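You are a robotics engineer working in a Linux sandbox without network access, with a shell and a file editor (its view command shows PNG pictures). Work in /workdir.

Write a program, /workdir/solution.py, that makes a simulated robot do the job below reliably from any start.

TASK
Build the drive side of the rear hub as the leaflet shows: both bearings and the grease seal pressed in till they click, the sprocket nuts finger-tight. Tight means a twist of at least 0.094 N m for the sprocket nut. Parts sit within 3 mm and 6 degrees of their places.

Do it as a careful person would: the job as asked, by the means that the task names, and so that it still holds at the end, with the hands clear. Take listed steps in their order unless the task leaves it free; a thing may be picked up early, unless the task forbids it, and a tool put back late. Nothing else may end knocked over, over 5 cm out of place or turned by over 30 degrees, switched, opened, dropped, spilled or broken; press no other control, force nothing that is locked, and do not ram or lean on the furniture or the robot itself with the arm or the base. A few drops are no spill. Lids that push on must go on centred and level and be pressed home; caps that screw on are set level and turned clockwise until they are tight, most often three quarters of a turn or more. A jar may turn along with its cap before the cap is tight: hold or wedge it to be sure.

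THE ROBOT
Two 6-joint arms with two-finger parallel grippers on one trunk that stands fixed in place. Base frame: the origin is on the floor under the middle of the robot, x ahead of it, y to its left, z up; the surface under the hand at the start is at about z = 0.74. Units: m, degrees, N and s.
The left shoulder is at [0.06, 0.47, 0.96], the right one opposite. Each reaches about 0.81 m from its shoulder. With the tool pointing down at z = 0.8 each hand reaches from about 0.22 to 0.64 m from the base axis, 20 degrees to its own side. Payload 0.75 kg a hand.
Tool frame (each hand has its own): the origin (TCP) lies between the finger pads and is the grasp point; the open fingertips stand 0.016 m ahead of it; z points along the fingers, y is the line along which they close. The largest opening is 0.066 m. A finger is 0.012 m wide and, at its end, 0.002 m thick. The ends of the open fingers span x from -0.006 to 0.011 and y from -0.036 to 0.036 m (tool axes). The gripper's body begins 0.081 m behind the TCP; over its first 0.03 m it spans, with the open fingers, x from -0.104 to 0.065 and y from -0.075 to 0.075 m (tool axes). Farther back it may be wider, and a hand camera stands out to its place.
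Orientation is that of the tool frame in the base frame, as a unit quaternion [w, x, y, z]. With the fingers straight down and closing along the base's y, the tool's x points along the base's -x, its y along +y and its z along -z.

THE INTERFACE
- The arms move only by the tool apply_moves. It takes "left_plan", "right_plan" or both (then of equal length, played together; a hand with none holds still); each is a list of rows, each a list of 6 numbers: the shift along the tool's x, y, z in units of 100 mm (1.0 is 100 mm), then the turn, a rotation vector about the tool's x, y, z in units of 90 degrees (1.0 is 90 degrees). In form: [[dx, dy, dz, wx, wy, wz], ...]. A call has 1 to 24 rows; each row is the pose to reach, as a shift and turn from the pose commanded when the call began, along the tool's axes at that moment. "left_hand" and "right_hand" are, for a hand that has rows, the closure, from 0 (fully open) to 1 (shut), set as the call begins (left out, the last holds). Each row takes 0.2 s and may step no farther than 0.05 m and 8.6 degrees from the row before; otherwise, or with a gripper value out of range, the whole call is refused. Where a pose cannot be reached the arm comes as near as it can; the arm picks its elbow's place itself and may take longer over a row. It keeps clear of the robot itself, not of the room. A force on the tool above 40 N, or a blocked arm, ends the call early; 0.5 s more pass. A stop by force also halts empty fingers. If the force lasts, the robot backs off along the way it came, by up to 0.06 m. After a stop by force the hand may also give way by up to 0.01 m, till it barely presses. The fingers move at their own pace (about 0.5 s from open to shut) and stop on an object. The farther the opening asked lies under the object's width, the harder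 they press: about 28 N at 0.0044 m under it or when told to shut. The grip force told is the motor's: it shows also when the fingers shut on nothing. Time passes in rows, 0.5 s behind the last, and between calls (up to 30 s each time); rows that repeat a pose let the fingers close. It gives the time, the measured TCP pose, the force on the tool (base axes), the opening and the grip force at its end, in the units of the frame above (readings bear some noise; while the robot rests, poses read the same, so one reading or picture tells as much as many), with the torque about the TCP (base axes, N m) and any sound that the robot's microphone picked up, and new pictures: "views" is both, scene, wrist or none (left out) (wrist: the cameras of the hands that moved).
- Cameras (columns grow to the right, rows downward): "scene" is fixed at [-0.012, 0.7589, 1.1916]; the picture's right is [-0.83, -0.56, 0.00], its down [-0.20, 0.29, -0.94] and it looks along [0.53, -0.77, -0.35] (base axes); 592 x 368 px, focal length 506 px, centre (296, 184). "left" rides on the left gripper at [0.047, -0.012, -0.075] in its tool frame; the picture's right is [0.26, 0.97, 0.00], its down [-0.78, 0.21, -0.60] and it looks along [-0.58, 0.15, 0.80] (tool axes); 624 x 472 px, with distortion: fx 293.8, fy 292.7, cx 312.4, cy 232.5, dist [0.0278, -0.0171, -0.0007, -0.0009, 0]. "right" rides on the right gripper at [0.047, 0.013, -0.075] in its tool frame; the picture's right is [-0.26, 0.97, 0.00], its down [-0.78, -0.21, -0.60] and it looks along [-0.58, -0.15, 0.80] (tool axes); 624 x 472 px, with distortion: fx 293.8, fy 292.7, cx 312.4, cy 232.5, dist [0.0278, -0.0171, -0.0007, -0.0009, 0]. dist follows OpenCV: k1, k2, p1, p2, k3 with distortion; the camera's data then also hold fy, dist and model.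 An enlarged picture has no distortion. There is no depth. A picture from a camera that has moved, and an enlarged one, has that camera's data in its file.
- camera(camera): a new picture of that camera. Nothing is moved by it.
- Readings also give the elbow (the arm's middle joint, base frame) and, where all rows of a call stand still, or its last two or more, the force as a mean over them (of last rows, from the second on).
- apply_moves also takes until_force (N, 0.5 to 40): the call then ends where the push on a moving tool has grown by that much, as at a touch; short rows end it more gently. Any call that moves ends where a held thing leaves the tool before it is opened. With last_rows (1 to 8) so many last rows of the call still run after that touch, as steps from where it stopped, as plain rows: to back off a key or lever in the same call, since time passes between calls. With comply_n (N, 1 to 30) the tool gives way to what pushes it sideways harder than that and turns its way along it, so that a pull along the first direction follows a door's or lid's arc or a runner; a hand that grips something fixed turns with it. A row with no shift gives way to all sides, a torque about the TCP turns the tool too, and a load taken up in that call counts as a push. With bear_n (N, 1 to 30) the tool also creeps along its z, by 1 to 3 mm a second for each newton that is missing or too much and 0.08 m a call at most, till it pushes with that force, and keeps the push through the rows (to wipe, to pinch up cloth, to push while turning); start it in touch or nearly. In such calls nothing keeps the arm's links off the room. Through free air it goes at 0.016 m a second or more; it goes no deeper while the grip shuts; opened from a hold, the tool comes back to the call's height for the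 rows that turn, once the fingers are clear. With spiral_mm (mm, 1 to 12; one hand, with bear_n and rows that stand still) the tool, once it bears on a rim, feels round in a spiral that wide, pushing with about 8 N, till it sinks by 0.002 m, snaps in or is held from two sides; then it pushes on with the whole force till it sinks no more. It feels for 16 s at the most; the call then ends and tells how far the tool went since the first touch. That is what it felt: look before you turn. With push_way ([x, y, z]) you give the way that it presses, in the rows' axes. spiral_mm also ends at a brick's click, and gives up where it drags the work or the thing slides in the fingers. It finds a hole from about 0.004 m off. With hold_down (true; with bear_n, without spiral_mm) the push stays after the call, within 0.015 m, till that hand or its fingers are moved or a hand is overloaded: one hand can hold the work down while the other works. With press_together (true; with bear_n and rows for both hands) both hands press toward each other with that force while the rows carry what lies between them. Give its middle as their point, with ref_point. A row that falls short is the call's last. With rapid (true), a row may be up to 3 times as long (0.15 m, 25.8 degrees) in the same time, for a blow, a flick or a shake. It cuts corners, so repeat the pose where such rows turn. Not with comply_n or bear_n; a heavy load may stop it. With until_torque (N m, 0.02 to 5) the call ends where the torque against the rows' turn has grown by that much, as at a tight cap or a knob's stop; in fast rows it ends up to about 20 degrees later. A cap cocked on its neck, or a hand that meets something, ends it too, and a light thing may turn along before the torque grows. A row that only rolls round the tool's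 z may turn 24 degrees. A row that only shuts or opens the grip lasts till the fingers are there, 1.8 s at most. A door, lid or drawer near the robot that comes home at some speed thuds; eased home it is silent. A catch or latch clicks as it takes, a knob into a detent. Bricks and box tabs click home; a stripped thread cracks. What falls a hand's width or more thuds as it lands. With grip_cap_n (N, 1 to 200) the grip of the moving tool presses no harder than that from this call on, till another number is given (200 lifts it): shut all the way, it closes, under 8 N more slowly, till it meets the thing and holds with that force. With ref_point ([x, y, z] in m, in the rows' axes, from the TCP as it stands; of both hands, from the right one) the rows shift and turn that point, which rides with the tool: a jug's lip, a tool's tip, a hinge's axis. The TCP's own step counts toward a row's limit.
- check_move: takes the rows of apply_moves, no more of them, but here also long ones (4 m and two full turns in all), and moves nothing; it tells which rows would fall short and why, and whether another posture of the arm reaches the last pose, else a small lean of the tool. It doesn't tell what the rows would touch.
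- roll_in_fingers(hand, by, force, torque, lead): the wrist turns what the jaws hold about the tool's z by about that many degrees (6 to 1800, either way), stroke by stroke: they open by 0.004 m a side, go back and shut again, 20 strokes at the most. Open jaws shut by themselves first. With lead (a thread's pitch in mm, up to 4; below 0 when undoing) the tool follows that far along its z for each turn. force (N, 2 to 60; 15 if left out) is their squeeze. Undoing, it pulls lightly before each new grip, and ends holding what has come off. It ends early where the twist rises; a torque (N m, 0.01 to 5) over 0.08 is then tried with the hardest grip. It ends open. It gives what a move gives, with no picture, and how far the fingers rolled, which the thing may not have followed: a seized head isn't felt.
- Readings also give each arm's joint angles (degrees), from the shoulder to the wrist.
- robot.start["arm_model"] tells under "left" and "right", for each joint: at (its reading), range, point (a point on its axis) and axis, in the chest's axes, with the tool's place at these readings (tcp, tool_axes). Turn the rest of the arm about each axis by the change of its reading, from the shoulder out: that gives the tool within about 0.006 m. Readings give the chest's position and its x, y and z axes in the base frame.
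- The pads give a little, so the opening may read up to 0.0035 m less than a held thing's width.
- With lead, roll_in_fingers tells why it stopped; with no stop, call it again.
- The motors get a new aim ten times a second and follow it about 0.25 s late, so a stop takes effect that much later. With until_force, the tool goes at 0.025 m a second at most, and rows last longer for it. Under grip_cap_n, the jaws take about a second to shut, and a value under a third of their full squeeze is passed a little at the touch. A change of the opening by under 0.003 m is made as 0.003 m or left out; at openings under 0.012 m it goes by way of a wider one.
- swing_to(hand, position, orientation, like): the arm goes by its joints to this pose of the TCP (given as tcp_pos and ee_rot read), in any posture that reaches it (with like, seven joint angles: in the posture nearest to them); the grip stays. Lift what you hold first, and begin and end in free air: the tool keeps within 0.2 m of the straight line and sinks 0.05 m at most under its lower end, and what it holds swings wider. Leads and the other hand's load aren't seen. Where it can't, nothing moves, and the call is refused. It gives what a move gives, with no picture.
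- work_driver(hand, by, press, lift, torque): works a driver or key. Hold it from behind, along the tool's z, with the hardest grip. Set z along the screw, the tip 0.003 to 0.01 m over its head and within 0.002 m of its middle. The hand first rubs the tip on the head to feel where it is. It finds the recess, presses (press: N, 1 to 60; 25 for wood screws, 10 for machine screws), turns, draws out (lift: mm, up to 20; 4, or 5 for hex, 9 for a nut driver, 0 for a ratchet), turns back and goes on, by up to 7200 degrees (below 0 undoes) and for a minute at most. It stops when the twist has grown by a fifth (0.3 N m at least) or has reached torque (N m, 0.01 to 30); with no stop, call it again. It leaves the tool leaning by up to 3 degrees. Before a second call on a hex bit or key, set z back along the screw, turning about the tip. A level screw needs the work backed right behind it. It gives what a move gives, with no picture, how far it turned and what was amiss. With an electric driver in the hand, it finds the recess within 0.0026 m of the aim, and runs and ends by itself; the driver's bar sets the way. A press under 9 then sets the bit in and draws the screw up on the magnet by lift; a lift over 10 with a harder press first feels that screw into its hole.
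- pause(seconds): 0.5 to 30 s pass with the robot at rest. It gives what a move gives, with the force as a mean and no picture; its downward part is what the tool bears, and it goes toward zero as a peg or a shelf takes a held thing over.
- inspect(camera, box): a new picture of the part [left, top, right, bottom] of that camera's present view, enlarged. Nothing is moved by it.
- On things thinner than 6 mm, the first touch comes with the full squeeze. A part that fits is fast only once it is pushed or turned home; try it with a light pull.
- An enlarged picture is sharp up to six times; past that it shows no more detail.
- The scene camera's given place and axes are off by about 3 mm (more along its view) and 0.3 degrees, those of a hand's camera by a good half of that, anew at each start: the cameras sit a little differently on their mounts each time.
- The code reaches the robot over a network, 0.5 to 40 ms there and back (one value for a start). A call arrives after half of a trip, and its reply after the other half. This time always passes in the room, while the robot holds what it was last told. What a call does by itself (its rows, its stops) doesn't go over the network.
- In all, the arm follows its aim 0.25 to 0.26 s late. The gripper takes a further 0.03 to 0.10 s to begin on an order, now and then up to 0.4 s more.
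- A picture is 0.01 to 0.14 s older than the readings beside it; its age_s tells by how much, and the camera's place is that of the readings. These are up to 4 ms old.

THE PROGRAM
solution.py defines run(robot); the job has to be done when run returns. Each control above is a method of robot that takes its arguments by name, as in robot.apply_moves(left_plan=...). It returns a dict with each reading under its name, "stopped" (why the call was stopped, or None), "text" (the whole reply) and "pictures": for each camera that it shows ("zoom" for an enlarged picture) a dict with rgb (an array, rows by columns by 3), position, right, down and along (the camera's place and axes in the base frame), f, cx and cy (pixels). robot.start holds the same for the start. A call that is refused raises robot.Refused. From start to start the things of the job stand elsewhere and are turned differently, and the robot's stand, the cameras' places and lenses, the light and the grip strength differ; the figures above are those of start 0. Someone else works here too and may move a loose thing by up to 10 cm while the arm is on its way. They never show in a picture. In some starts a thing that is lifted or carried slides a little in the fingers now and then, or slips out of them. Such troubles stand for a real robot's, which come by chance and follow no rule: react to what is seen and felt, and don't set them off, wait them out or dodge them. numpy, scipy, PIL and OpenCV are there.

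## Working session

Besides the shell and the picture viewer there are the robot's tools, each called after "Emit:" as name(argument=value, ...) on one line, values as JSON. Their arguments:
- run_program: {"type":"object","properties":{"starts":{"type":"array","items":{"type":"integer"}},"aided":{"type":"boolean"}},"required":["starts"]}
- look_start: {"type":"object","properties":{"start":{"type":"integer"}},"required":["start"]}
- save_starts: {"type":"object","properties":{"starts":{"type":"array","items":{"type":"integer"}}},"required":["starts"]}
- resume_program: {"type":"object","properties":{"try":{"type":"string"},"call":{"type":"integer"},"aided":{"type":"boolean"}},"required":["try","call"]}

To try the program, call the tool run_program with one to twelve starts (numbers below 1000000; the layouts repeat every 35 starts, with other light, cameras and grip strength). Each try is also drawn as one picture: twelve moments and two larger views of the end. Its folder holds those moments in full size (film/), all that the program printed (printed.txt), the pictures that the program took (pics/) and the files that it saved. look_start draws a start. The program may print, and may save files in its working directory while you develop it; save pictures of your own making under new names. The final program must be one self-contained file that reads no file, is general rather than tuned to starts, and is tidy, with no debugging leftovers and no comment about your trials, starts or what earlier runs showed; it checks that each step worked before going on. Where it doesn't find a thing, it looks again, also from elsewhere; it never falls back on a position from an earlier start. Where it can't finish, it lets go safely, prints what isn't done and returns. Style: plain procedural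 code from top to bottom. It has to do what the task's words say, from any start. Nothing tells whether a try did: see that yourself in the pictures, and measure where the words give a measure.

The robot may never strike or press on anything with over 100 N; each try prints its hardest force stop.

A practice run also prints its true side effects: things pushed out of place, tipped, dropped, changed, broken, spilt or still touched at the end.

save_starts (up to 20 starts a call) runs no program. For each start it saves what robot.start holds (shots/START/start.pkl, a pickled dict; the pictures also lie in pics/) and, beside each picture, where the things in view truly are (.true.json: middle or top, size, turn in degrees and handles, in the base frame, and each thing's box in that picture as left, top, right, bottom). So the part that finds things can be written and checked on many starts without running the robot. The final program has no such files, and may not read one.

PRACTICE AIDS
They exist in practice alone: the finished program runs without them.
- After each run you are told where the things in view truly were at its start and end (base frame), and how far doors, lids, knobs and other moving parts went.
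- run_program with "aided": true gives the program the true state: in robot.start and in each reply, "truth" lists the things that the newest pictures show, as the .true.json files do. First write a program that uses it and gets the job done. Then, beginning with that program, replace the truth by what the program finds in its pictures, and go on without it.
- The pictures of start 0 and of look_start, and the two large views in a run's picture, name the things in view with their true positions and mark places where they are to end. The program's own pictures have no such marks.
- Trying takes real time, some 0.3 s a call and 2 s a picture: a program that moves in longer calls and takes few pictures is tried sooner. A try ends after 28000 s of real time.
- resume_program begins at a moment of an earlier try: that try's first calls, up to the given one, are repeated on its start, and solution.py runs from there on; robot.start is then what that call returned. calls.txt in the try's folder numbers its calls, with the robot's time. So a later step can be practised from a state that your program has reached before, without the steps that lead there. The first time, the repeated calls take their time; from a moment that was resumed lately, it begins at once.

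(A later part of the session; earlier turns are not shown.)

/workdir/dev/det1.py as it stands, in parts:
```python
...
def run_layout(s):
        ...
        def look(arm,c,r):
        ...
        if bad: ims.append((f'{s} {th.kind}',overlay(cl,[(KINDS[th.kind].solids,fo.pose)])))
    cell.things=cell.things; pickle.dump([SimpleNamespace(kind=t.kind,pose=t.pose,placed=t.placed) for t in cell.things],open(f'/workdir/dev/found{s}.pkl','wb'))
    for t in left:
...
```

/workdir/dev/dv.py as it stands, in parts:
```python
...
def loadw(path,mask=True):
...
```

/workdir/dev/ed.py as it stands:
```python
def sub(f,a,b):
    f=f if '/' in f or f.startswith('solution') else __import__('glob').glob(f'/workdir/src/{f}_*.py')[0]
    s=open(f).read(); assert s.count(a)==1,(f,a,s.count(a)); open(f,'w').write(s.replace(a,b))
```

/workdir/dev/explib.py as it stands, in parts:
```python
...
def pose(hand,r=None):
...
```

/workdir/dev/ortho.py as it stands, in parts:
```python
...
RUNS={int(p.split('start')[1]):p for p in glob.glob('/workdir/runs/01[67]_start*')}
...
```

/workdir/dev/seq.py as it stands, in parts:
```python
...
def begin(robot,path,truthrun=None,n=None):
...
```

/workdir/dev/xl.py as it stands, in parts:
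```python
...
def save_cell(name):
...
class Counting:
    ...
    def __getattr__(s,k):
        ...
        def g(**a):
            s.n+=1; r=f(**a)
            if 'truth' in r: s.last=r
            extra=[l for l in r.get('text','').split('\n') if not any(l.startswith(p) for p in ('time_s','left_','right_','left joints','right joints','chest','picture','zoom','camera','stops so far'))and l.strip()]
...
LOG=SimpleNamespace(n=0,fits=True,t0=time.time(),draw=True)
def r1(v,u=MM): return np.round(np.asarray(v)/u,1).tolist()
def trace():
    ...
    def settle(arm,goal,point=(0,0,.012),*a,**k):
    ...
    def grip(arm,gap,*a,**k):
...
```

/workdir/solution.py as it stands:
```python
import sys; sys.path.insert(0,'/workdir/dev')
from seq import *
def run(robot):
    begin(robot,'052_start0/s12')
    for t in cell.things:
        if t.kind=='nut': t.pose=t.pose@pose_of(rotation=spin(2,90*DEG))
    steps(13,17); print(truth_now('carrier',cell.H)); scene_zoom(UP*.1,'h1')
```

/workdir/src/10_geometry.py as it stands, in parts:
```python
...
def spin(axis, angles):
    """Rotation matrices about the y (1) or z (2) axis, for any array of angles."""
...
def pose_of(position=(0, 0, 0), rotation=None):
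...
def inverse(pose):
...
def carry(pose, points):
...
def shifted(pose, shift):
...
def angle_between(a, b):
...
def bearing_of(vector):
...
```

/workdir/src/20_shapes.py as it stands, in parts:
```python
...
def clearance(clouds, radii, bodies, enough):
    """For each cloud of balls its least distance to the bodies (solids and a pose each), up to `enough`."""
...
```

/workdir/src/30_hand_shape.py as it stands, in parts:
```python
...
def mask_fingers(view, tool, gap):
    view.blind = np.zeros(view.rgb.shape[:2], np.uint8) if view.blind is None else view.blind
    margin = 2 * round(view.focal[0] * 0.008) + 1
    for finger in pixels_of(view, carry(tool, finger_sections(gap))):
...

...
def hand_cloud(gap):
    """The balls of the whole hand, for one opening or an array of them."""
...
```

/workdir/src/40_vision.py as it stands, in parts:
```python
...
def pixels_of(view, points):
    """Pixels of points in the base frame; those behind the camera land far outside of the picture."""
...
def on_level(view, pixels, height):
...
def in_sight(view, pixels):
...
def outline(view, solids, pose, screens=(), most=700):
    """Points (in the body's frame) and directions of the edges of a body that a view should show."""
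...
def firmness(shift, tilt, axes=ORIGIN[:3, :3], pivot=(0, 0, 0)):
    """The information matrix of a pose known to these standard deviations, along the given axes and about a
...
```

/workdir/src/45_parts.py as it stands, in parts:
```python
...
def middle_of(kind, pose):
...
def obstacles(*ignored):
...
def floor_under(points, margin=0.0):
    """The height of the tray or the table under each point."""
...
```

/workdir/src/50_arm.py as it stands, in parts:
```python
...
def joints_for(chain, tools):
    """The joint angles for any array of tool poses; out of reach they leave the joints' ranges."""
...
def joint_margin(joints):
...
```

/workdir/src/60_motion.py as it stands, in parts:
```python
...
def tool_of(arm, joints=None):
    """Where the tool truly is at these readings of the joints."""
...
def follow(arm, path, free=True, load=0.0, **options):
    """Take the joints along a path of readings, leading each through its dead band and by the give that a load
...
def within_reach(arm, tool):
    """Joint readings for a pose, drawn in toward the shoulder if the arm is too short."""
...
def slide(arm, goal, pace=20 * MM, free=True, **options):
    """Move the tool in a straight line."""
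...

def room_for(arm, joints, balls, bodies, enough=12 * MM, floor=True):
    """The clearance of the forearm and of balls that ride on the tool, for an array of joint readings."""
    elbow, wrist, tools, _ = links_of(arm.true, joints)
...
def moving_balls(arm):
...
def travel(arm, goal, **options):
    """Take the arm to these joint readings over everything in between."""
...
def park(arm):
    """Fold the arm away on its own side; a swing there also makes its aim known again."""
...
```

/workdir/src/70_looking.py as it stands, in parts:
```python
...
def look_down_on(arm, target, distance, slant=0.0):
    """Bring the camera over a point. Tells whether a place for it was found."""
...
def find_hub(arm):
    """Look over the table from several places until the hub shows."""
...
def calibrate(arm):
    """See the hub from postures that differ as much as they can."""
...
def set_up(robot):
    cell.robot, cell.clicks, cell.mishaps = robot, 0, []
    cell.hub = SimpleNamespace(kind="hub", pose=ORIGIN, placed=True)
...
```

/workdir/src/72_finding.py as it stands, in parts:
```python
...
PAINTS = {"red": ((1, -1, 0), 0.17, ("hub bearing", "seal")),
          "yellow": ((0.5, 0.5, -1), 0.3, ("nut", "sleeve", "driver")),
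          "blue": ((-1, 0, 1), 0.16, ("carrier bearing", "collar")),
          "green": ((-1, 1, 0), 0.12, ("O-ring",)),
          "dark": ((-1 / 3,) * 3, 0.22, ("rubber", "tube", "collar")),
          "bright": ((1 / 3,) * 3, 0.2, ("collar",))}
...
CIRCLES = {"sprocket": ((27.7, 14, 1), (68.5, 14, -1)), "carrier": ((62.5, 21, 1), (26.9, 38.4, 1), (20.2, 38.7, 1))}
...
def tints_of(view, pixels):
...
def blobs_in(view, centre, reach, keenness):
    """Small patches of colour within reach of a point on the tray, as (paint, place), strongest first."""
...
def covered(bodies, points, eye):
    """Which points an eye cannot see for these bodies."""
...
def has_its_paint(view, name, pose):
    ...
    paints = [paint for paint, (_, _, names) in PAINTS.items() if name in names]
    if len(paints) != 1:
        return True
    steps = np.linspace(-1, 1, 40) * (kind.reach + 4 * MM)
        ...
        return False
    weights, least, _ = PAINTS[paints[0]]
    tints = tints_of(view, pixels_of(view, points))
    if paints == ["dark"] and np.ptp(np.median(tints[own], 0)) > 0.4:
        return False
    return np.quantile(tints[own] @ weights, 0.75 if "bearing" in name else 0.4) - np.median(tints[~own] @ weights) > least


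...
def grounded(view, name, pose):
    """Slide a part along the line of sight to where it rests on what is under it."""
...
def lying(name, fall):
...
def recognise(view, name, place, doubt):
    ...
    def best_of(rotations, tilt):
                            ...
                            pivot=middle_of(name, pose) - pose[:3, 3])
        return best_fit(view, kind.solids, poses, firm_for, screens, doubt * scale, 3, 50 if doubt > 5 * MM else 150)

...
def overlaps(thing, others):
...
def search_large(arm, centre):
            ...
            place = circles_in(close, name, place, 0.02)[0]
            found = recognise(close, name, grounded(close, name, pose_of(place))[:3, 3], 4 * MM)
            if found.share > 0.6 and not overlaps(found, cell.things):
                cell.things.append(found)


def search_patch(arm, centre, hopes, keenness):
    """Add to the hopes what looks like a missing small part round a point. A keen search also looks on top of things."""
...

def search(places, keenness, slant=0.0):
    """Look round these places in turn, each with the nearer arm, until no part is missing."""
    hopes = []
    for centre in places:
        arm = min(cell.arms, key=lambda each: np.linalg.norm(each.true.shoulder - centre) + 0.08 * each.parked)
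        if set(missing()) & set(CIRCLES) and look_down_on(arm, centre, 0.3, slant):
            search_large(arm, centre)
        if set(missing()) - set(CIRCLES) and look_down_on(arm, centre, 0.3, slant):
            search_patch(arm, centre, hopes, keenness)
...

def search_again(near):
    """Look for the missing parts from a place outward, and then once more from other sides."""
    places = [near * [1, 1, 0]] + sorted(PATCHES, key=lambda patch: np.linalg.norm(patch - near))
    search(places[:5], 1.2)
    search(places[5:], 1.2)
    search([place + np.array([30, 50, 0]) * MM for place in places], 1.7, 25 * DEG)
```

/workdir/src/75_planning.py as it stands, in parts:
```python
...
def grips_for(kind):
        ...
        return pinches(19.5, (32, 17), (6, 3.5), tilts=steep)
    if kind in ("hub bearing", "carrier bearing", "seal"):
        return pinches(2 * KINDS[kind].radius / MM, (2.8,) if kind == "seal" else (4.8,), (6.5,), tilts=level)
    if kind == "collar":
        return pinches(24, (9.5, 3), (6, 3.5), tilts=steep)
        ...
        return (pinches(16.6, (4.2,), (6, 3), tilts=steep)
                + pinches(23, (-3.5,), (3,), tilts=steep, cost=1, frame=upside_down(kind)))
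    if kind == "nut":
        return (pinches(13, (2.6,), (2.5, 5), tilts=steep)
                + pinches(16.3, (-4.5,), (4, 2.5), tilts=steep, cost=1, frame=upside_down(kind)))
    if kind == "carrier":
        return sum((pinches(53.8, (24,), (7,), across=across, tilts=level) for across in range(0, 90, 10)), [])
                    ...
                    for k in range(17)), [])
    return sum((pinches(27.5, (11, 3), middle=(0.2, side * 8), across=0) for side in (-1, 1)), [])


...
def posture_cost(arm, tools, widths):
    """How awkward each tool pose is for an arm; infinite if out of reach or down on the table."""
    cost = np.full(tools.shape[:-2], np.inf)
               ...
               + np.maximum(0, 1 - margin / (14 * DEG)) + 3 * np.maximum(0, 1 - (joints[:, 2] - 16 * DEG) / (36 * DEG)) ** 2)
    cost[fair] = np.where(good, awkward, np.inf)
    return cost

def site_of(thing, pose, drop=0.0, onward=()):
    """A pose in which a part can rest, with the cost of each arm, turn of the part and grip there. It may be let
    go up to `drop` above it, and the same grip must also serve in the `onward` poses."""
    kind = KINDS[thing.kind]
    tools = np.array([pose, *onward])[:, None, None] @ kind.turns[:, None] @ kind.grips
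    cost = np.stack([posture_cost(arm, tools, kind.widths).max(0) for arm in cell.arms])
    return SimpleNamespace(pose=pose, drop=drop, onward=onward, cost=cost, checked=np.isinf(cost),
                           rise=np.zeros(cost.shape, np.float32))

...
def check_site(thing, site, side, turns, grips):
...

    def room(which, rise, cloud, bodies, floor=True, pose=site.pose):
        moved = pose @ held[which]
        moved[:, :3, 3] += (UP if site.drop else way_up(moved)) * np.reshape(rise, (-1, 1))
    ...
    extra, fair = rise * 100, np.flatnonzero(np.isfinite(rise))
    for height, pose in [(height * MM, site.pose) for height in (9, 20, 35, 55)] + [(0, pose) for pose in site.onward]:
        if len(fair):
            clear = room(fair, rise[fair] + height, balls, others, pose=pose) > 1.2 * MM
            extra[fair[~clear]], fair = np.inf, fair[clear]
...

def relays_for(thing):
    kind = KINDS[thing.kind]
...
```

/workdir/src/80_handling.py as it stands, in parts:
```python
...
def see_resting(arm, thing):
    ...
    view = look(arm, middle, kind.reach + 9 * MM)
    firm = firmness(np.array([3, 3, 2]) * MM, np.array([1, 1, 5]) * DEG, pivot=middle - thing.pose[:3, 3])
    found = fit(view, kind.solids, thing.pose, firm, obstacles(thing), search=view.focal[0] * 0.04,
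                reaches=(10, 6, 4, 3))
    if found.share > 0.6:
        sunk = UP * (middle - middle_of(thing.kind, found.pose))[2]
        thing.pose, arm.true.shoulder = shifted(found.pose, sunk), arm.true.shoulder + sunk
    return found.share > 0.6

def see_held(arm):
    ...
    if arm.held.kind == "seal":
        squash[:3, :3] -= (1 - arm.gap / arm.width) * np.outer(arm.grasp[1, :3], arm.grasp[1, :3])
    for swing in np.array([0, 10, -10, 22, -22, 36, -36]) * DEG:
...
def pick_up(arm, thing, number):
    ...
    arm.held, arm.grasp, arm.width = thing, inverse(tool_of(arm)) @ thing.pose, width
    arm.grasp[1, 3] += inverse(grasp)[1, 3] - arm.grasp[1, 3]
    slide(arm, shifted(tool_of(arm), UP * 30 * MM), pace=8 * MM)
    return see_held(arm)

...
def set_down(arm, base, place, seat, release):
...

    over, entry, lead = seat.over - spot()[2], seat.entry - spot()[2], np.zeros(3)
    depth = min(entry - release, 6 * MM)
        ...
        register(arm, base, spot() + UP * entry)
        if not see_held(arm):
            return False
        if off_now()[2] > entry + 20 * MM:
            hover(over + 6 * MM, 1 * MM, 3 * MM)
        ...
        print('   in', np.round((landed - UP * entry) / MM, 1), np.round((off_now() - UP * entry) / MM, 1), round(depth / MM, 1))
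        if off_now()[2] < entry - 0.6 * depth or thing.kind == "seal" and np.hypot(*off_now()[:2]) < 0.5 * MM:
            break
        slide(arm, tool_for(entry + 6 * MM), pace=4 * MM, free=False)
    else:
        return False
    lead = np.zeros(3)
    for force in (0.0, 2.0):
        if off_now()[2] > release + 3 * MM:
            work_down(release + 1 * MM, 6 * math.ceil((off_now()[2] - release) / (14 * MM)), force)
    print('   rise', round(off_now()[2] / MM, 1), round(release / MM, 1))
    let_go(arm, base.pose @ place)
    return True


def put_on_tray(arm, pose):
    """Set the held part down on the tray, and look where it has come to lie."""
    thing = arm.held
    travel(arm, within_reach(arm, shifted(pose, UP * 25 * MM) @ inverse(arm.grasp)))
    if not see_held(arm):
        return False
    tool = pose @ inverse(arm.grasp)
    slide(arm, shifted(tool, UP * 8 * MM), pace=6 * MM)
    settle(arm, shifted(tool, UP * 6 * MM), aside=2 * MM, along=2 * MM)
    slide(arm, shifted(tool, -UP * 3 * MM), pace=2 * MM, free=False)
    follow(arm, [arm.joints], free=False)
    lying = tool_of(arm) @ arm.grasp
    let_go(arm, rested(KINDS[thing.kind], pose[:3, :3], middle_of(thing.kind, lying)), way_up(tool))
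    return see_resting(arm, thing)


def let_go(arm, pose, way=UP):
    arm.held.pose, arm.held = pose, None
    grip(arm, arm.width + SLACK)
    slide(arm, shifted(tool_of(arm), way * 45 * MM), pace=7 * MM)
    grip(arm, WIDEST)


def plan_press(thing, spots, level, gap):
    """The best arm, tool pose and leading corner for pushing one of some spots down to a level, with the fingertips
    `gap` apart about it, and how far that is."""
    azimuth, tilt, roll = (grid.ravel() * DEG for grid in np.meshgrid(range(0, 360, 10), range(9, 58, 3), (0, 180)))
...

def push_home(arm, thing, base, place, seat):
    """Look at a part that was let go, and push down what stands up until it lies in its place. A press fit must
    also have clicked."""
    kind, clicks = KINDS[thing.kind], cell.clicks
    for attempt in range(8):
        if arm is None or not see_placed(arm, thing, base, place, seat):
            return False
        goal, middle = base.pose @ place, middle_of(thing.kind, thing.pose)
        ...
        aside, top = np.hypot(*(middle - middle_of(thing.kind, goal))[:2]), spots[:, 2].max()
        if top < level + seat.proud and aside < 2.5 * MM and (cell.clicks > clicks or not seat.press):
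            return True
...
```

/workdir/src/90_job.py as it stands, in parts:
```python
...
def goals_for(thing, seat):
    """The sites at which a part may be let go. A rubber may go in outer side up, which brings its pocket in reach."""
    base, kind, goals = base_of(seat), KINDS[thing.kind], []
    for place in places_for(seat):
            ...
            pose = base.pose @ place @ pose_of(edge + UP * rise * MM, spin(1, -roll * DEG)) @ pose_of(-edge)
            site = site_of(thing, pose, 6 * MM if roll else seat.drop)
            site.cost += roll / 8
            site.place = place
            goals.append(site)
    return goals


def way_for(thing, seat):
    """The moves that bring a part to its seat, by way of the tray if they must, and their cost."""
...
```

```bash
cd /workdir/dev; cat > /tmp/e4.py <<'E'
import sys,re; sys.path.insert(0,'/workdir/dev')
from ed import sub
sub('30','''    view.blind = np.zeros(view.rgb.shape[:2], np.uint8) if view.blind is None else view.blind
''','')
# ---- planning
sub('75','''    if kind in ("hub bearing", "carrier bearing", "seal"):
        return pinches(2 * KINDS[kind].radius / MM, (2.8,) if kind == "seal" else (4.8,), (6.5,), tilts=level)
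''','''    if kind in ("hub bearing", "carrier bearing"):
        return pinches(2 * KINDS[kind].radius / MM, (4.8,), (6.5,), tilts=level)
    if kind == "seal":
        return pinches(40, (2.8,), (6.5,), tilts=level) + pinches(7.6, (1.5,), (3,), (0, 16.2), tilts=level, cost=6)
''')
sub('75','''pinches(23, (-3.5,), (3,), tilts=steep''','''pinches(23, (8,), (3,), tilts=steep''')
sub('75','''        return (pinches(13, (2.6,), (2.5, 5), tilts=steep)
                + pinches(16.3, (-4.5,), (4, 2.5), tilts=steep, cost=1, frame=upside_down(kind)))
''','''        return pinches(13, (2.6,), (2.5, 5), tilts=steep) + sum((
            pinches(15, (2.2,), (2.5, 1), across=0, tilts=steep, cost=2, frame=frame)
            for frame in (ORIGIN, upside_down(kind))), [])
''')
sub('75','''    return sum((pinches(27.5, (11, 3), middle=(0.2, side * 8), across=0) for side in (-1, 1)), [])
''','''    on_end = pose_of(np.array([-13.55, 0, 10.5]) * MM, spin(1, 90 * DEG))
    return sum((pinches(27.5, (11, 3), middle=(0.2, side * 8), across=0)
                + pinches(19, (13,), middle=(0, side * 11), across=0, cost=1, frame=on_end)
                + pinches(27.5, (11,), middle=(-0.2, side * 8), across=0, cost=1, frame=upside_down(kind))
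                for side in (-1, 1)), [])
''')
sub('75','''    cost[fair] = np.where(good''','''    for failed in cell.failures:
        alike = (tools[:, :3, :3] * failed[:3, :3]).sum((1, 2)) > 2.85
        awkward += 1.5 * (alike & (np.linalg.norm(tools[:, :3, 3] - failed[:3, 3], axis=1) < 20 * MM))
    cost[fair] = np.where(good''')
sub('75','''    """How awkward each tool pose is for an arm; infinite if out of reach or down on the table."""''','''    """How awkward each tool pose is for an arm, more so if one like it has failed; infinite if it is out of reach
    or down on the table."""''')
sub('75','''def site_of(thing, pose, drop=0.0, onward=()):
    """A pose in which a part can rest, with the cost of each arm, turn of the part and grip there. It may be let
    go up to `drop` above it, and the same grip must also serve in the `onward` poses."""
    kind = KINDS[thing.kind]
    tools = np.array([pose, *onward])[:, None, None] @ kind.turns[:, None] @ kind.grips
    cost = np.stack([posture_cost(arm, tools, kind.widths).max(0) for arm in cell.arms])
    return SimpleNamespace(pose=pose, drop=drop, onward=onward, cost=cost, checked=np.isinf(cost),
                           rise=np.zeros(cost.shape, np.float32))''','''def site_of(thing, pose, drop=0.0, toll=0.0, place=None):
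    """A pose in which a part can rest, with the cost of each arm, turn of the part and grip there. It may be let
    go up to `drop` above it. A site on the work has its `place` there."""
    kind = KINDS[thing.kind]
    cost = np.stack([posture_cost(arm, pose @ kind.turns[:, None] @ kind.grips, kind.widths) for arm in cell.arms])
    return SimpleNamespace(pose=pose, drop=drop, place=place, cost=cost + toll, checked=np.isinf(cost),
                           rise=np.zeros(cost.shape, np.float32))''')
sub('75','''floor=True, pose=site.pose):
        moved = pose @ held[which]''','''floor=True):
        moved = site.pose @ held[which]''')
sub('75','''    for height, pose in [(height * MM, site.pose) for height in (9, 20, 35, 55)] + [(0, pose) for pose in site.onward]:
        if len(fair):
            clear = room(fair, rise[fair] + height, balls, others, pose=pose) > 1.2 * MM''','''    for height in np.array([9, 20, 35, 55]) * MM:
        if len(fair):
            clear = room(fair, rise[fair] + height, balls, others) > 1.2 * MM''')
s=open('/workdir/src/75_planning.py').read()
s=s[:s.index('def relays_for')]+'''def tray_sites(thing, fall):
    """Sites on free spots of the tray for a part that is tipped over by so many degrees."""
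    kind, on_side = KINDS[thing.kind], fall % 180 != 0
    yaws = range(0, 360, 30) if on_side else range(0, 360 // kind.folds, 20) if kind.folds else [0]
    return [site_of(thing, rested(kind, spin(2, yaw * DEG) @ lying(thing.kind, fall), spot), toll=1.0 * on_side)
            for spot in free_spots(thing, 5 if on_side else 10) for yaw in yaws]


def falls_of(thing):
    """The lies that a part has gone through, from upright to its present one."""
    falls, cosine = (0,) + FALLS.get(thing.kind, ()), np.clip(thing.pose[2, 2], -1, 1)
    tilt = math.acos(abs(cosine) if KINDS[thing.kind].flips else cosine) / DEG
    return falls[:1 + np.abs(np.abs(falls) - tilt).argmin()]


def way_out(thing):
    """The shortest level shift that takes a part out from under any loose one that hangs over it."""
    points, ways = carry(thing.pose, KINDS[thing.kind].skin), spin(2, np.arange(0, 360, 20) * DEG)[:, :, 0]
    loose = obstacles(thing, *[other for other in cell.things if other.placed])[1:]

    def room(shifts, bodies):
        return clearance(points + shifts[:, None], np.zeros(len(points)), bodies, 3 * MM)

    for length in np.arange(0, 61, 4) * MM:
        above = np.min([room(ways * length + UP * rise * MM, loose) for rise in (4, 8, 12, 18)], 0)
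        if above.max() > (2.5 if length else -0.5) * MM:
            return ways[above.argmax()] * length
        ways = ways[room(ways * (length + 4 * MM), obstacles(thing)) > -0.5 * MM]
        if not len(ways):
            break
    return np.zeros(3)
'''
open('/workdir/src/75_planning.py','w').write(s)
sub('70','cell.robot, cell.clicks, cell.mishaps = robot, 0, []','cell.robot, cell.clicks, cell.mishaps, cell.failures = robot, 0, [], []')
# ---- finding
sub('72','''def search(places, keenness, slant=0.0):
    """Look round these places in turn, each with the nearer arm, until no part is missing."""
    hopes = []
    for centre in places:
''','''def search(names, places, keenness, slant=0.0):
    """Look round these places in turn, each with the nearer arm, until no part of these kinds is missing."""
    hopes = []
    for centre in places:
        wanted = set(missing()) & set(names)
''')
sub('72','if set(missing()) & set(CIRCLES) and','if wanted & set(CIRCLES) and')
sub('72','if set(missing()) - set(CIRCLES) and','if wanted - set(CIRCLES) and')
sub('72','''def search_again(near):
    """Look for the missing parts from a place outward, and then once more from other sides."""
    places = [near * [1, 1, 0]] + sorted(PATCHES, key=lambda patch: np.linalg.norm(patch - near))
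    search(places[:5], 1.2)
    search(places[5:], 1.2)
    search([place + np.array([30, 50, 0]) * MM for place in places], 1.7, 25 * DEG)
''','''def search_again(names, near):
    """Look for missing parts of these kinds from some places outward, and then once more from other sides."""
    patches = sorted(PATCHES, key=lambda patch: np.linalg.norm(patch - near[0]))
    for places in ([place * [1, 1, 0] for place in near], patches[:4], patches[4:]):
        search(names, places, 1.2)
    search(names, [patch + np.array([20, 50, 0]) * MM for patch in patches], 1.7, 25 * DEG)


def find_again(thing):
    """Forget where a part was, and look for it there and wherever it may have left the hand."""
    near, cell.mishaps = [middle_of(thing.kind, thing.pose)] + cell.mishaps[:2], []
    cell.things = [other for other in cell.things if other is not thing]
    search_again([thing.kind], near)
''')
# ---- handling
sub('80','''    firm = firmness(np.array([3, 3, 2]) * MM, np.array([1, 1, 5]) * DEG, pivot=middle - thing.pose[:3, 3])
    found = fit(view, kind.solids, thing.pose, firm, obstacles(thing), search=view.focal[0] * 0.04,
                reaches=(10, 6, 4, 3))
    if found.share > 0.6:''','''    tilt = 1 if abs(thing.pose[2, 2]) > 0.99 else 3
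    firm = firmness(np.array([3, 3, 2]) * MM, np.array([tilt, tilt, 5]) * DEG, pivot=middle - thing.pose[:3, 3])
    found = fit(view, kind.solids, thing.pose, firm, obstacles(thing), search=view.focal[0] * 0.04,
                reaches=(10, 6, 4, 3))
    if found.share > 0.5:''')
sub('80','''arm.true.shoulder + sunk
    return found.share > 0.6''','''arm.true.shoulder + sunk
    return found.share > 0.5''')
sub('80','(1 - arm.gap / arm.width) * np.outer','(arm.width - arm.gap) / (2 * kind.radius) * np.outer')
sub('80','''    arm.grasp[1, 3] += inverse(grasp)[1, 3] - arm.grasp[1, 3]
    slide(arm, shifted(tool_of(arm), UP * 30 * MM), pace=8 * MM)
''','''    arm.grasp[1, 3], cell.mishaps = inverse(grasp)[1, 3], []
    if way_out(thing).any():
        slide(arm, shifted(tool_of(arm), way_out(thing) + UP * 0.5 * MM), pace=4 * MM, free=False)
    slide(arm, shifted(tool_of(arm), UP * 30 * MM), pace=8 * MM)
''')
sub('80','''    over, entry, lead = seat.over''','''    def fits_in_hand():
        """Whether the part, as it now lies in the hand, can still be brought well into its seat."""
        joints = joints_for(arm.true, tool_for(entry - 0.7 * depth))[None]
        return joint_margin(joints)[0] > -1 * DEG and room_for(arm, joints, hand_cloud(arm.gap), obstacles(thing))[0] > -1 * MM

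    over, entry, lead = seat.over''')
sub('80','''        if not see_held(arm):
            return False
        if off_now()''','''        if not see_held(arm) or not fits_in_hand():
            break
        if off_now()''')
s=open('/workdir/src/80_handling.py').read()
a=s.index("        if off_now()[2] < entry - 0.6 * depth or"); b=s.index('def plan_press')
s=s[:a]+'''        if off_now()[2] < entry - 0.6 * depth or thing.kind == "seal" and np.hypot(*off_now()[:2]) < 0.5 * MM:
            lead = np.zeros(3)
            for force in (0.0, 2.0):
                if off_now()[2] > release + 3 * MM:
                    work_down(release + 1 * MM, 6 * math.ceil((off_now()[2] - release) / (14 * MM)), force)
            print('   rise', round(off_now()[2] / MM, 1), round(release / MM, 1))  #D
            let_go(arm, base.pose @ place)
            return True
        slide(arm, tool_for(entry + 6 * MM), pace=4 * MM, free=False)
    cell.mishaps.append(spot())
    slide(arm, shifted(tool_of(arm), UP * max(0.0, over + 15 * MM - off_now()[2])), pace=6 * MM, free=False)
    return False


def put_on_tray(arm, tool):
    """Set the held part down on the tray from about this pose of the tool."""
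    def touching():
        balls = moving_balls(arm)
        points = carry(tool, balls[:, :3])
        return shifted(tool, -UP * (points[:, 2] - balls[:, 3] - floor_under(points)).min())

    travel(arm, within_reach(arm, shifted(touching(), UP * 25 * MM)))
    see_held(arm)
    tool = touching()
    slide(arm, shifted(tool, UP * 8 * MM), pace=6 * MM)
    settle(arm, shifted(tool, UP * 6 * MM), aside=2 * MM, along=2 * MM)
    slide(arm, shifted(tool, -UP * 2 * MM), pace=2 * MM, free=False)
    follow(arm, [arm.joints], free=False)
    let_go(arm, tool_of(arm) @ arm.grasp, way_up(tool))


def put_away(arm, number):
    """Get rid of a part that is held with the grip of that number, if it is still in the hand."""
    thing, side = arm.held, HANDS.index(arm.hand)
    kind = KINDS[thing.kind]
    if arm.gap > arm.width - 6 * MM:
        sites = [site for fall in (0,) + FALLS.get(thing.kind, ()) for site in tray_sites(thing, fall)]
        for site in sorted(sites, key=lambda each: each.cost[side, :, number].min())[:20]:
            best = site.cost[side, :, number].argmin(keepdims=True)
            check_site(thing, site, side, best, np.array([number]))
            if np.isfinite(site.cost[side, best[0], number]):
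                return put_on_tray(arm, site.pose @ kind.turns[best[0]] @ kind.grips[number])
        return put_on_tray(arm, thing.taken_at)
    cell.mishaps.append(carry(tool_of(arm), TIP))
    let_go(arm, thing.taken_at @ arm.grasp)


def let_go(arm, pose, way=UP):
    arm.held.pose, arm.held = pose, None
    grip(arm, arm.width + SLACK)
    slide(arm, shifted(tool_of(arm), way * 45 * MM), pace=7 * MM)
    grip(arm, WIDEST)


'''+s[b:]
s=s.replace("arm.grasp[1, 3], cell.mishaps = inverse(grasp)[1, 3], []","arm.grasp[1, 3], thing.taken_at, cell.mishaps = inverse(grasp)[1, 3], tool, []")
s=s.replace('''def push_home(arm, thing, base, place, seat):
    """Look at a part that was let go, and push down what stands up until it lies in its place. A press fit must
    also have clicked."""
    kind, clicks = KINDS[thing.kind], cell.clicks
''','''def push_home(arm, thing, base, place, seat):
    """Look at a part that was let go, and push down what stands up until it lies in its place. A press fit must
    also have clicked since the part was taken."""
    kind = KINDS[thing.kind]
''').replace("(cell.clicks > clicks or not seat.press)","(cell.clicks or not seat.press)")
s=s.replace("thing.taken_at, cell.mishaps = inverse(grasp)[1, 3], tool, []","thing.taken_at, cell.mishaps, cell.clicks = inverse(grasp)[1, 3], tool, [], 0")
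s=s.replace('''        if arm is None or not see_placed(arm, thing, base, place, seat):
            return False''','''        if arm is None:
            return False
        if not see_placed(arm, thing, base, place, seat) and not (
                look_down_on(arm, (base.pose @ place)[:3, 3], 0.17) and see_placed(arm, thing, base, place, seat)):
            find_again(thing)
            return False''')
s=re.sub(r"(?m)^( *print\(.*\))$",r"\1  #D",s)
open('/workdir/src/80_handling.py','w').write(s)
s=open('/workdir/src/85_nuts.py').read(); s=re.sub(r"(?m)^( *print\(.*\))$",r"\1  #D",s); open('/workdir/src/85_nuts.py','w').write(s)
# ---- job
sub('90','''            site = site_of(thing, pose, 6 * MM if roll else seat.drop)
            site.cost += roll / 8
            site.place = place
            goals.append(site)
''','''            goals.append(site_of(thing, pose, 6 * MM if roll else seat.drop, roll / 8, place))
''')
sub('90','''    base, kind, goals = base_of(seat), KINDS[thing.kind], []''','''    base, goals = base_of(seat), []''')
s=open('/workdir/src/90_job.py').read()
s=s[:s.index('def way_for')]+'''def way_for(thing, seat, by_tray):
    """The moves that bring a part to its seat, if need be by way of the tray, and their cost. A rubber that has
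    fallen over is first set on its edge, from where it drops back."""
    goals, falls = goals_for(thing, seat), falls_of(thing) if by_tray else ()
    if thing.kind == "rubber" and len(falls) > 1:
        goals, falls = tray_sites(thing, falls[-2] - 38), falls[-1:]
    relays = [site for fall in falls for site in tray_sites(thing, fall)]
    return cheapest_way(thing, site_of(thing, thing.pose), goals, relays)


def next_move(seat):
    """The loose part to take for a seat and the move to make with it, or None."""
    loose = [thing for thing in cell.things if thing.kind == seat.kind and not thing.placed]
    for by_tray, limit in ((False, REGRIP + 6), (True, np.inf)):
        ways = [(*way_for(thing, seat, by_tray), thing) for thing in loose]
        moves, cost, thing = min(ways, key=lambda way: way[1], default=([], np.inf, None))
        if cost < limit:
            return thing, moves[0]
    return None


def move_part(thing, seat, move):
    """Make a move with a part. Tells whether it was let go at its seat; if not, the part is looked for anew."""
    kind, base = KINDS[thing.kind], base_of(seat)
    side, number, here, there = move
    arm, before, after = cell.arms[side], here.cost[side, :, number].argmin(), there.cost[side, :, number].argmin()
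    goal, grasp = there.pose @ kind.turns[after], kind.grips[number]
    print('==', thing.kind, arm.hand, np.round(thing.pose[:3, 3] / MM), 't', round(angle_between(thing.pose[:3, 2], UP) / DEG), '->', np.round(goal[:3, 3] / MM), 't', round(angle_between(there.pose[:3, 2], UP) / DEG), 'cost', round(here.cost[side, before, number], 1), round(there.cost[side, after, number], 1), 'tilt', round(angle_between((thing.pose @ kind.turns[before] @ grasp)[:3, 2], -UP) / DEG), round(angle_between((goal @ grasp)[:3, 2], -UP) / DEG), 'w', kind.widths[number] / MM, 'rise', round(there.rise[side, after, number] / MM))  #D
    thing.pose = thing.pose @ kind.turns[before]
    pick = thing.pose @ grasp
    if not pick_up(arm, thing, number):
        print('   PICK FAILED', round(arm.gap / MM, 1), bool(arm.held))  #D
        cell.failures.append(pick)
    elif there.place is None:
        put_on_tray(arm, goal @ grasp)
    elif set_down(arm, base, inverse(base.pose) @ goal, seat, there.rise[side, after, number] - 1.5 * MM):
        return True
    else:
        print('   SET DOWN FAILED', round(arm.gap / MM, 1))  #D
        cell.failures.append(goal @ grasp)
    if arm.held:
        put_away(arm, number)
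    find_again(thing)
    return False


def fit_part(seat):
    """Bring a part to its seat and make it fast there. Tells whether that was seen to have worked."""
    base, searched = base_of(seat), False
    for _ in range(10):
        choice = next_move(seat)
        if choice is None and searched:
            break
        if choice is None:
            print('   NO WAY', seat.kind, missing())  #D
            cell.things = [thing for thing in cell.things if thing.placed or thing.kind != seat.kind]
            search_again([seat.kind], [np.zeros(3)])
        elif move_part(choice[0], seat, choice[1]):
            thing, (side, _, _, there) = choice
            if push_home(cell.arms[side], thing, base, there.place, seat):
                thing.placed, thing.pose = True, thing.pose if seat.kind == "carrier" else base.pose @ there.place
                return seat.kind != "nut" or any(screw_down(thing, base, there.place[:3, 3] - UP * THREAD) for _ in range(3))
            print('   NOT HOME')  #D
        searched = choice is None
    return False


def take_stock():
    """Find the hub with both arms, learn their errors from it, and find the parts. Tells whether the hub showed."""
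    for arm in cell.arms:
        park(arm)
    for arm in cell.arms:
        if not (find_hub(arm) and calibrate(arm) or find_hub(arm) and calibrate(arm)):
            return False
    search(CIRCLES, [np.array([-0.03, y, 0]) for y in (-0.23, 0.23)], 1)
    search(KINDS, PATCHES, 1)
    search_again(KINDS, [np.zeros(3)])
    return True


def run(robot):
    set_up(robot)
    prepare_grips()
    left = list(SEATS)
    try:
        if take_stock():
            while left and fit_part(left[0]):
                left.pop(0)
    except robot.Refused as refusal:
        print("The robot refused a move:", refusal)
    for arm in cell.arms:
        if arm.held:
            put_on_tray(arm, arm.held.taken_at)
        if not arm.parked:
            park(arm)
    print("Not done: " + ", ".join(seat.kind for seat in left) if left else "The drive side of the hub is built.")
'''
open('/workdir/src/90_job.py','w').write(s)
E
python3 /tmp/e4.py; cat /tmp/det.out | cut -c1-500
```

```text
1 28s 29 zooms | sleeve sh0.70 d[-0.3, 0.1, -0.2] tilt 106/106
0 63s 57 zooms | 
2 50s 45 zooms | collar sh0.77 d[0.8, 0.2, 0.2] tilt 89/90 | EXTRA nut sh0.73 [-187.0, -23.9, 5.0] t2
3 30s 32 zooms | 
4 29s 26 zooms | EXTRA tube sh0.88 [22.2, 403.1, 14.3] t0
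9 24s 24 zooms | EXTRA collar sh0.86 [-210.5, 259.4, 3.4] t92 | MISSED collar [-173.0, 57.0, 10.0] t0 []
5 55s 32 zooms | nut sh0.80 d[0.2, -0.1, 0.0] tilt 0/0 | EXTRA nut sh0.67 [-213.4, 19.2, -4.0] t180
```

```bash
cd /workdir; cat > build.py <<'E'
import glob,sys
head=open('head.txt').read()
body=''.join(l for f in sorted(glob.glob('src/*.py')) for l in open(f) if not l.rstrip().endswith('#D'))
open(sys.argv[1] if len(sys.argv)>1 else 'solution.py','w').write(head+body)
E
cat > head.txt <<'E'
"""Builds the drive side of a rear hub with two soft arms and their hand cameras.

The hub is found first and serves to learn the errors of both arms. The loose parts are found by colour and outline.
Each is then measured where it lies, in the hand and at its seat, and is looked at again once it has been let go."""

E
cat >> dev/seq.py <<'E'
def watch(robot):
    """wrap the job's steps with reports and checkpoints"""
    fp,ts,fa=dv.fit_part,dv.take_stock,dv.find_again; T0=time.time(); cell.k=getattr(cell,'k',0)
    def clock(): return f"sim {cell.robot.last.get('time_s',0):.0f} real {time.time()-T0:.0f} call {cell.robot.n}"
    def fit_part(s):
        ok=fp(s); print('DONE' if ok else 'FAILED',s.kind,clock(),flush=True); cell.k+=1; cell.calls=cell.robot.n; save_cell(f's{cell.k-1}'); return ok
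    def take_stock():
        ok=ts(); print('STOCK',ok,'missing',missing(),clock())
        print(' | '.join(f'{t.kind} {np.round(middle_of(t.kind,t.pose)/MM).astype(int).tolist()} t{angle_between(t.pose[:3,2],UP)/DEG:.0f} {t.share:.2f}' for t in cell.things[1:]),flush=True)
        cell.calls=cell.robot.n; save_cell('stock'); return ok
    def find_again(t):
        old=list(cell.things); fa(t)
        print('   refound',[f'{x.kind} {r1(middle_of(x.kind,x.pose))} t{angle_between(x.pose[:3,2],UP)/DEG:.0f} {x.share:.2f}' for x in cell.things if not any(x is o for o in old)],clock(),flush=True)
    dv.fit_part,dv.take_stock,dv.find_again=fit_part,take_stock,find_again
def full(robot,seats=None):
    r=Counting(robot); trace(); LOG.settles=LOG.grips=False; LOG.callers={'see_resting','see_held','register','see_placed'}; watch(r)
    if seats is not None: dv.SEATS=seats
    dv.run(r)
def resume(robot,path,a,b):
    begin(robot,path); cell.failures=getattr(cell,'failures',[]); LOG.callers={'see_resting','see_held','register','see_placed'}; cell.k=a; watch(cell.robot)
    for s in SEATS[a:b]:
        if not dv.fit_part(s): break
E
sed -i "s/            if 'truth' in r: s.last=r/            if 'truth' in r or 'time_s' in r and 'truth' not in s.last: s.last=r/" dev/xl.py
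sleep 150; cat /tmp/det.out | tail -n +8| cut -c1-500
```

```text
12 74s 40 zooms | EXTRA nut sh0.76 [-71.5, 109.6, 5.0] t1 | tube sh0.64 d[9.6, -0.3, 0.6] tilt 92/90
13 70s 24 zooms | 
15 37s 36 zooms | 
17 60s 54 zooms | 
18 55s 52 zooms | nut sh0.80 d[-0.1, -0.4, 0.0] tilt 0/0 | collar sh0.78 d[-0.5, 0.2, 0.0] tilt 90/90 | hub bearing sh0.78 d[1.0, -1.2, 0.0] tilt 0/0
19 61s 55 zooms | collar sh0.73 d[-0.9, 0.8, 0.0] tilt 90/90

real	5m43.240s
user	10m36.230s
sys	0m1.887s
```

```bash
cd /workdir/dev; cat > det3.py <<'E'
from tp import *
for s in sorted(RUNS):
  run=RUNS[s]; cell.things=pickle.load(open(f'found{s}.pkl','rb')); th=[t for t in cell.things if t.kind=='collar'][0]; cell.things=[t for t in cell.things if t.kind=='hub']; c=middle_of('collar',th.pose)
  V=[loadw(f[:-4]) for f in sorted(glob.glob(run+'/sv*.png'))]; view=min(V,key=lambda v:np.linalg.norm(v.c-c)); kind=KINDS['collar']; eye=view.pose[:3,3]
  steps = np.linspace(-1, 1, 40) * (kind.reach + 4 * MM)
  points = c + np.stack(np.meshgrid(steps, steps, [0.0]), -1).reshape(-1, 3) @ view.pose[:3, :3].T
  points = points[in_sight(view, pixels_of(view, points))]
  own = covered([(kind.solids, th.pose)], 2 * points - eye, eye); t=tints_of(view,pixels_of(view,points))
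  print(s,round(angle_between(th.pose[:3,2],UP)/DEG),np.round(np.quantile(t[own].mean(1),[.5,.75,.9])-np.median(t[~own].mean(1)),2),np.round(np.quantile(t[own].mean(1),[.5,.75,.9]),2),np.round(np.ptp(np.median(t[own],0)),2))
E
python3 det3.py
```

```text
0 0 [0.14 0.71 0.72] [4.99 5.57 5.57] 0.3
1 0 [-0.16  0.52  0.56] [4.58 5.25 5.29] 0.05
2 89 [0.48 0.81 0.89] [4.99 5.32 5.4 ] 0.08
3 0 [0.42 0.59 0.59] [5.4  5.57 5.57] 0.01
4 0 [0.67 0.73 0.74] [5.45 5.51 5.51] 0.02
5 30 [0.03 0.18 0.37] [4.79 4.94 5.13] 0.1
9 92 [-0.48 -0.45 -0.43] [4.23 4.26 4.28] 0.07
12 0 [0.5  0.64 0.71] [5.25 5.38 5.45] 0.04
13 0 [0.3  0.39 0.43] [5.13 5.21 5.25] 0.04
15 0 [0.53 0.62 0.65] [5.45 5.55 5.57] 0.03
17 90 [0.35 0.66 0.9 ] [4.98 5.29 5.53] 0.09
18 90 [0.45 0.81 0.89] [5.11 5.46 5.55] 0.03
19 90 [0.49 0.86 0.95] [5.11 5.48 5.57] 0.01
```

```bash
cd /workdir/dev; cat > /tmp/e5.py <<'E'
import sys,re; sys.path.insert(0,'/workdir/dev')
from ed import sub
sub('72','''    if len(paints) != 1:
        return True''','''    if not paints:
        return True''')
sub('72','''    weights, least, _ = PAINTS[paints[0]]
''','''    weights, least, _ = PAINTS[paints[-1]]
''')
sub('72','''    return np.quantile(tints[own] @ weights, 0.75 if "bearing" in name else 0.4) - np.median(tints[~own] @ weights) > least
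''','''    steel = name in ("hub bearing", "carrier bearing", "collar")
    contrast = np.quantile(tints[own] @ weights, 0.75 if steel else 0.4) - np.median(tints[~own] @ weights)
    return contrast > (-0.1 if name == "collar" else least)
''')
s=open('/workdir/src/72_finding.py').read()
a=s.index('def search_patch'); b=s.index('def search_again')
s=s[:a]+'''def identify(arm, rough, names=()):
    """Tell from an enlarged picture what lies where a part was roughly found, and how."""
    middle, kind = middle_of(rough.kind, rough.pose), KINDS[rough.kind]
    view = look(arm, middle, kind.reach + 12 * MM)
    under = on_level(view, pixels_of(view, middle), carry(rough.pose, kind.skin)[:, 2].min())[0]
    rivals = [name for name in KINDS if name in names or 0.7 < KINDS[name].reach / kind.reach < 1.4]
    return max((recognise(view, name, under, 0.4 * kind.reach) for name in rivals), key=lambda each: each.evidence)


def search_patch(arm, centre, hopes, keenness):
    """Add to the hopes what looks like a missing small part round a point. A keen search also looks on top of things."""
    view = look(arm, centre, 0.125)
    for paint, place in blobs_in(view, centre, 0.1, keenness):
        names, likely = PAINTS[paint][2], [hope for hope in hopes if hope.share > 0.75]
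        place, on_thing = sight_onto(view, place)
        if on_thing and keenness == 1 or likely and covered([(KINDS[hope.kind].solids, hope.pose) for hope in likely],
                                                            place[None], view.pose[:3, 3])[0]:
            continue
        fits = [recognise(view, name, place, 0.9 * KINDS[name].reach) for name in names if name in missing()]
        rough = max(fits, key=lambda found: found.evidence, default=None)
        if rough and rough.share > 0.45 and not overlaps(rough, cell.things + likely):
            found = identify(arm, rough, names)
            if not adopt(found, 0.88) and found.share > 0.55:
                hopes.append(found)


def adopt(found, least):
    """Take a fit for a missing part if it is good enough and there is room for it. Tells whether it was taken."""
    good = found.share > least and found.kind in missing() and not overlaps(found, cell.things)
    if good:
        cell.things.append(found)
    return good


def arm_for(place):
    return min(cell.arms, key=lambda arm: np.linalg.norm(arm.true.shoulder - place) + 0.08 * arm.parked)


def search(names, places, keenness, slant=0.0):
    """Look round these places in turn until no part of these kinds is missing. What is left in doubt is then looked
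    at from close by."""
    hopes = []
    for centre in places:
        wanted, arm = set(missing()) & set(names), arm_for(centre)
        if wanted & set(CIRCLES) and look_down_on(arm, centre, 0.3, slant):
            search_large(arm, centre)
        if wanted - set(CIRCLES) and look_down_on(arm, centre, 0.3, slant):
            search_patch(arm, centre, hopes, keenness)
    for hope in sorted(hopes, key=lambda each: -each.share):
        if hope.kind in missing() and not overlaps(hope, cell.things):
            middle = middle_of(hope.kind, hope.pose)
            arm = arm_for(middle)
            close = identify(arm, hope) if look_down_on(arm, middle, 0.18, 20 * DEG) else hope
            print('   doubt', hope.kind, round(hope.share, 2), np.round(middle / MM), '->', close.kind, round(close.share, 2), np.round(middle_of(close.kind, close.pose) / MM))  #D
            adopt(close if close.share > hope.share - 0.1 else hope, 0.62 if close.share > 0.5 else 0.8)


'''+s[b:]
open('/workdir/src/72_finding.py','w').write(s)
sub('72','''            found = recognise(close, name, grounded(close, name, pose_of(place))[:3, 3], 4 * MM)
            if found.share > 0.6 and not overlaps(found, cell.things):
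                cell.things.append(found)''','''            adopt(recognise(close, name, grounded(close, name, pose_of(place))[:3, 3], 4 * MM), 0.6)''')
sub('72','50 if doubt > 5 * MM else 150','50 if doubt > 0.5 * kind.reach else 120')
E
python3 /tmp/e5.py; cat > pl1.py <<'E'
from seq import *
from dv import *
import multiprocessing as mp
def one(s):
    prepare_grips(); vars(cell).update(pickle.load(open(RUNS[s]+'/cal.cell','rb'))); cell.failures=[]; cell.things=pickle.load(open(f'found{s}.pkl','rb')); out=[]; t0=time.time()
    for a in cell.arms: a.held=None
    for seat in SEATS:
        for it in range(5):
            ch=next_move(seat)
            L=[t for t in cell.things if t.kind==seat.kind and not t.placed]
            if ch is None:
                out.append(f'NONE {seat.kind} '+str([(np.round(t.pose[:3,3]/MM).tolist(),round(angle_between(t.pose[:3,2],UP)/DEG)) for t in L]))
                if L: L[0].placed=True; L[0].pose=base_of(seat).pose@places_for(seat)[0]
                break
            th,(side,g,a,b)=ch; K=KINDS[th.kind]; ta=a.cost[side,:,g].argmin(); tb=b.cost[side,:,g].argmin(); A=a.pose@K.turns[ta]@K.grips[g]; B=b.pose@K.turns[tb]@K.grips[g]
            t=round(angle_between(th.pose[:3,2],UP)/DEG); c=a.cost[side,ta,g]+b.cost[side,tb,g]; wo=way_out(th)
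            if b.place is None or 10<t<170 or c>7 or wo.any(): out.append(f"{th.kind} t{t}>{'seat' if b.place is not None else 'tray t%d'%round(angle_between(b.pose[:3,2],UP)/DEG)} {HANDS[side][0]} c{c:.1f} tilt{angle_between(A[:3,2],-UP)/DEG:.0f}/{angle_between(B[:3,2],-UP)/DEG:.0f} w{K.widths[g]/MM:.0f}"+(f' out{r1(wo)}' if wo.any() else ''))
            if b.place is None:
                th.pose=b.pose
                if th.kind=='rubber' and 20<angle_between(b.pose[:3,2],UP)/DEG<50: th.pose=rested(K,spin(2,bearing_of(b.pose[:3,1])-90*DEG),b.pose[:3,3])
            else:
                th.pose=base_of(seat).pose@b.place; th.placed=True
                if th.kind=='nut':
                    p=plan_strokes(th,th.pose[:3,3]-UP*THREAD)
                    if p is None or p[2]-p[3]<50*DEG: out.append('strokes '+(str(round((p[2]-p[3])/DEG)) if p else 'NONE'))
                break
    print(s,f'{time.time()-t0:.0f}s',' | '.join(out),flush=True)
if __name__=='__main__': mp.Pool(2).map(one,[int(a) for a in sys.argv[1:]] or sorted(RUNS),1)
E
export OMP_NUM_THREADS=1; time timeout 560 python3 pl1.py 2>&1 | tail -20
```

```text
0 11s rubber t0>tray t0 l c0.3 tilt12/12 w28 | carrier bearing t22>seat r c3.5 tilt25/45 w40
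2 16s tube t90>seat l c6.2 tilt30/60 w20 | hub bearing t19>seat l c1.6 tilt5/24 w37 | seal t1>seat r c6.3 tilt45/45 w40 out[2.1, -11.8, 0.0] | collar t89>seat l c3.4 tilt25/66 w24
1 28s hub bearing t24>seat l c2.0 tilt14/36 w37 | sleeve t106>seat l c4.2 tilt40/66 w17 | carrier bearing t25>seat r c4.3 tilt31/45 w40
4 13s rubber t0>tray t0 l c0.4 tilt12/12 w28 | sleeve t34>seat l c1.6 tilt17/51 w17 | seal t25>seat r c1.8 tilt14/36 w40 | nut t90>seat l c3.0 tilt30/60 w15
3 21s tube t90>tray t0 l c3.6 tilt27/63 w20 | NONE rubber [([-134.0, 361.0, 0.0], 0)] | sleeve t36>seat l c0.8 tilt6/30 w17 | carrier bearing t16>seat r c5.1 tilt35/51 w40 | seal t1>tray t0 r c0.3 tilt12/12 w40
5 9s hub bearing t25>seat l c4.1 tilt35/60 w37 | rubber t25>seat l c8.9 tilt50/46 w28 | rubber t0>seat l c9.6 tilt33/43 w28 | collar t30>seat l c1.6 tilt15/45 w24 | nut t180>tray t90 r c4.1 tilt39/51 w15 | nut t90>seat l c4.4 tilt36/54 w15 | strokes 5
12 8s tube t92>seat l c6.0 tilt49/39 w20 | carrier bearing t20>seat r c3.3 tilt22/42 w40 | nut t90>seat l c3.1 tilt45/45 w15
9 13s rubber t90>tray t38 l c5.4 tilt12/53 w19 | carrier t0>tray t0 r c0.8 tilt27/27 w54 | collar t92>seat l c3.8 tilt28/60 w24 | nut t90>seat l c3.0 tilt30/60 w15 | NONE nut [([131.0, 11.0, -2.0], 90)]
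15 15s hub bearing t31>seat l c1.8 tilt4/27 w37 | rubber t32>seat l c4.4 tilt40/37 w28 | sleeve t30>seat l c1.0 tilt15/27 w17
17 12s tube t90>tray t0 l c5.4 tilt33/57 w20 | hub bearing t25>seat l c1.9 tilt11/36 w37 | rubber t0>tray t0 l c0.4 tilt12/12 w28 | collar t90>seat l c4.0 tilt45/45 w24 | strokes 45
13 39s rubber t16>seat l c2.5 tilt21/27 w28 | NONE rubber [([31.0, 360.0, 0.0], 0)] | sleeve t46>seat l c1.2 tilt10/36 w17 | carrier bearing t0>tray t0 r c0.4 tilt12/12 w40 | seal t0>tray t0 r c0.4 tilt12/12 w40
18 18s NONE rubber [([-37.0, 364.0, 0.0], 0)] | seal t1>seat r c2.8 tilt31/30 w40 out[-18.4, -15.4, 0.0] | collar t90>seat l c3.4 tilt33/57 w24 | NONE nut [([144.0, -13.0, 1.0], 180)]
19 10s rubber t0>tray t0 l c0.6 tilt24/24 w28 | rubber t0>seat l c8.7 tilt36/41 w28 | collar t90>seat r c3.4 tilt33/57 w24
real	1m49.966s
user	3m2.897s
sys	0m9.419s
```

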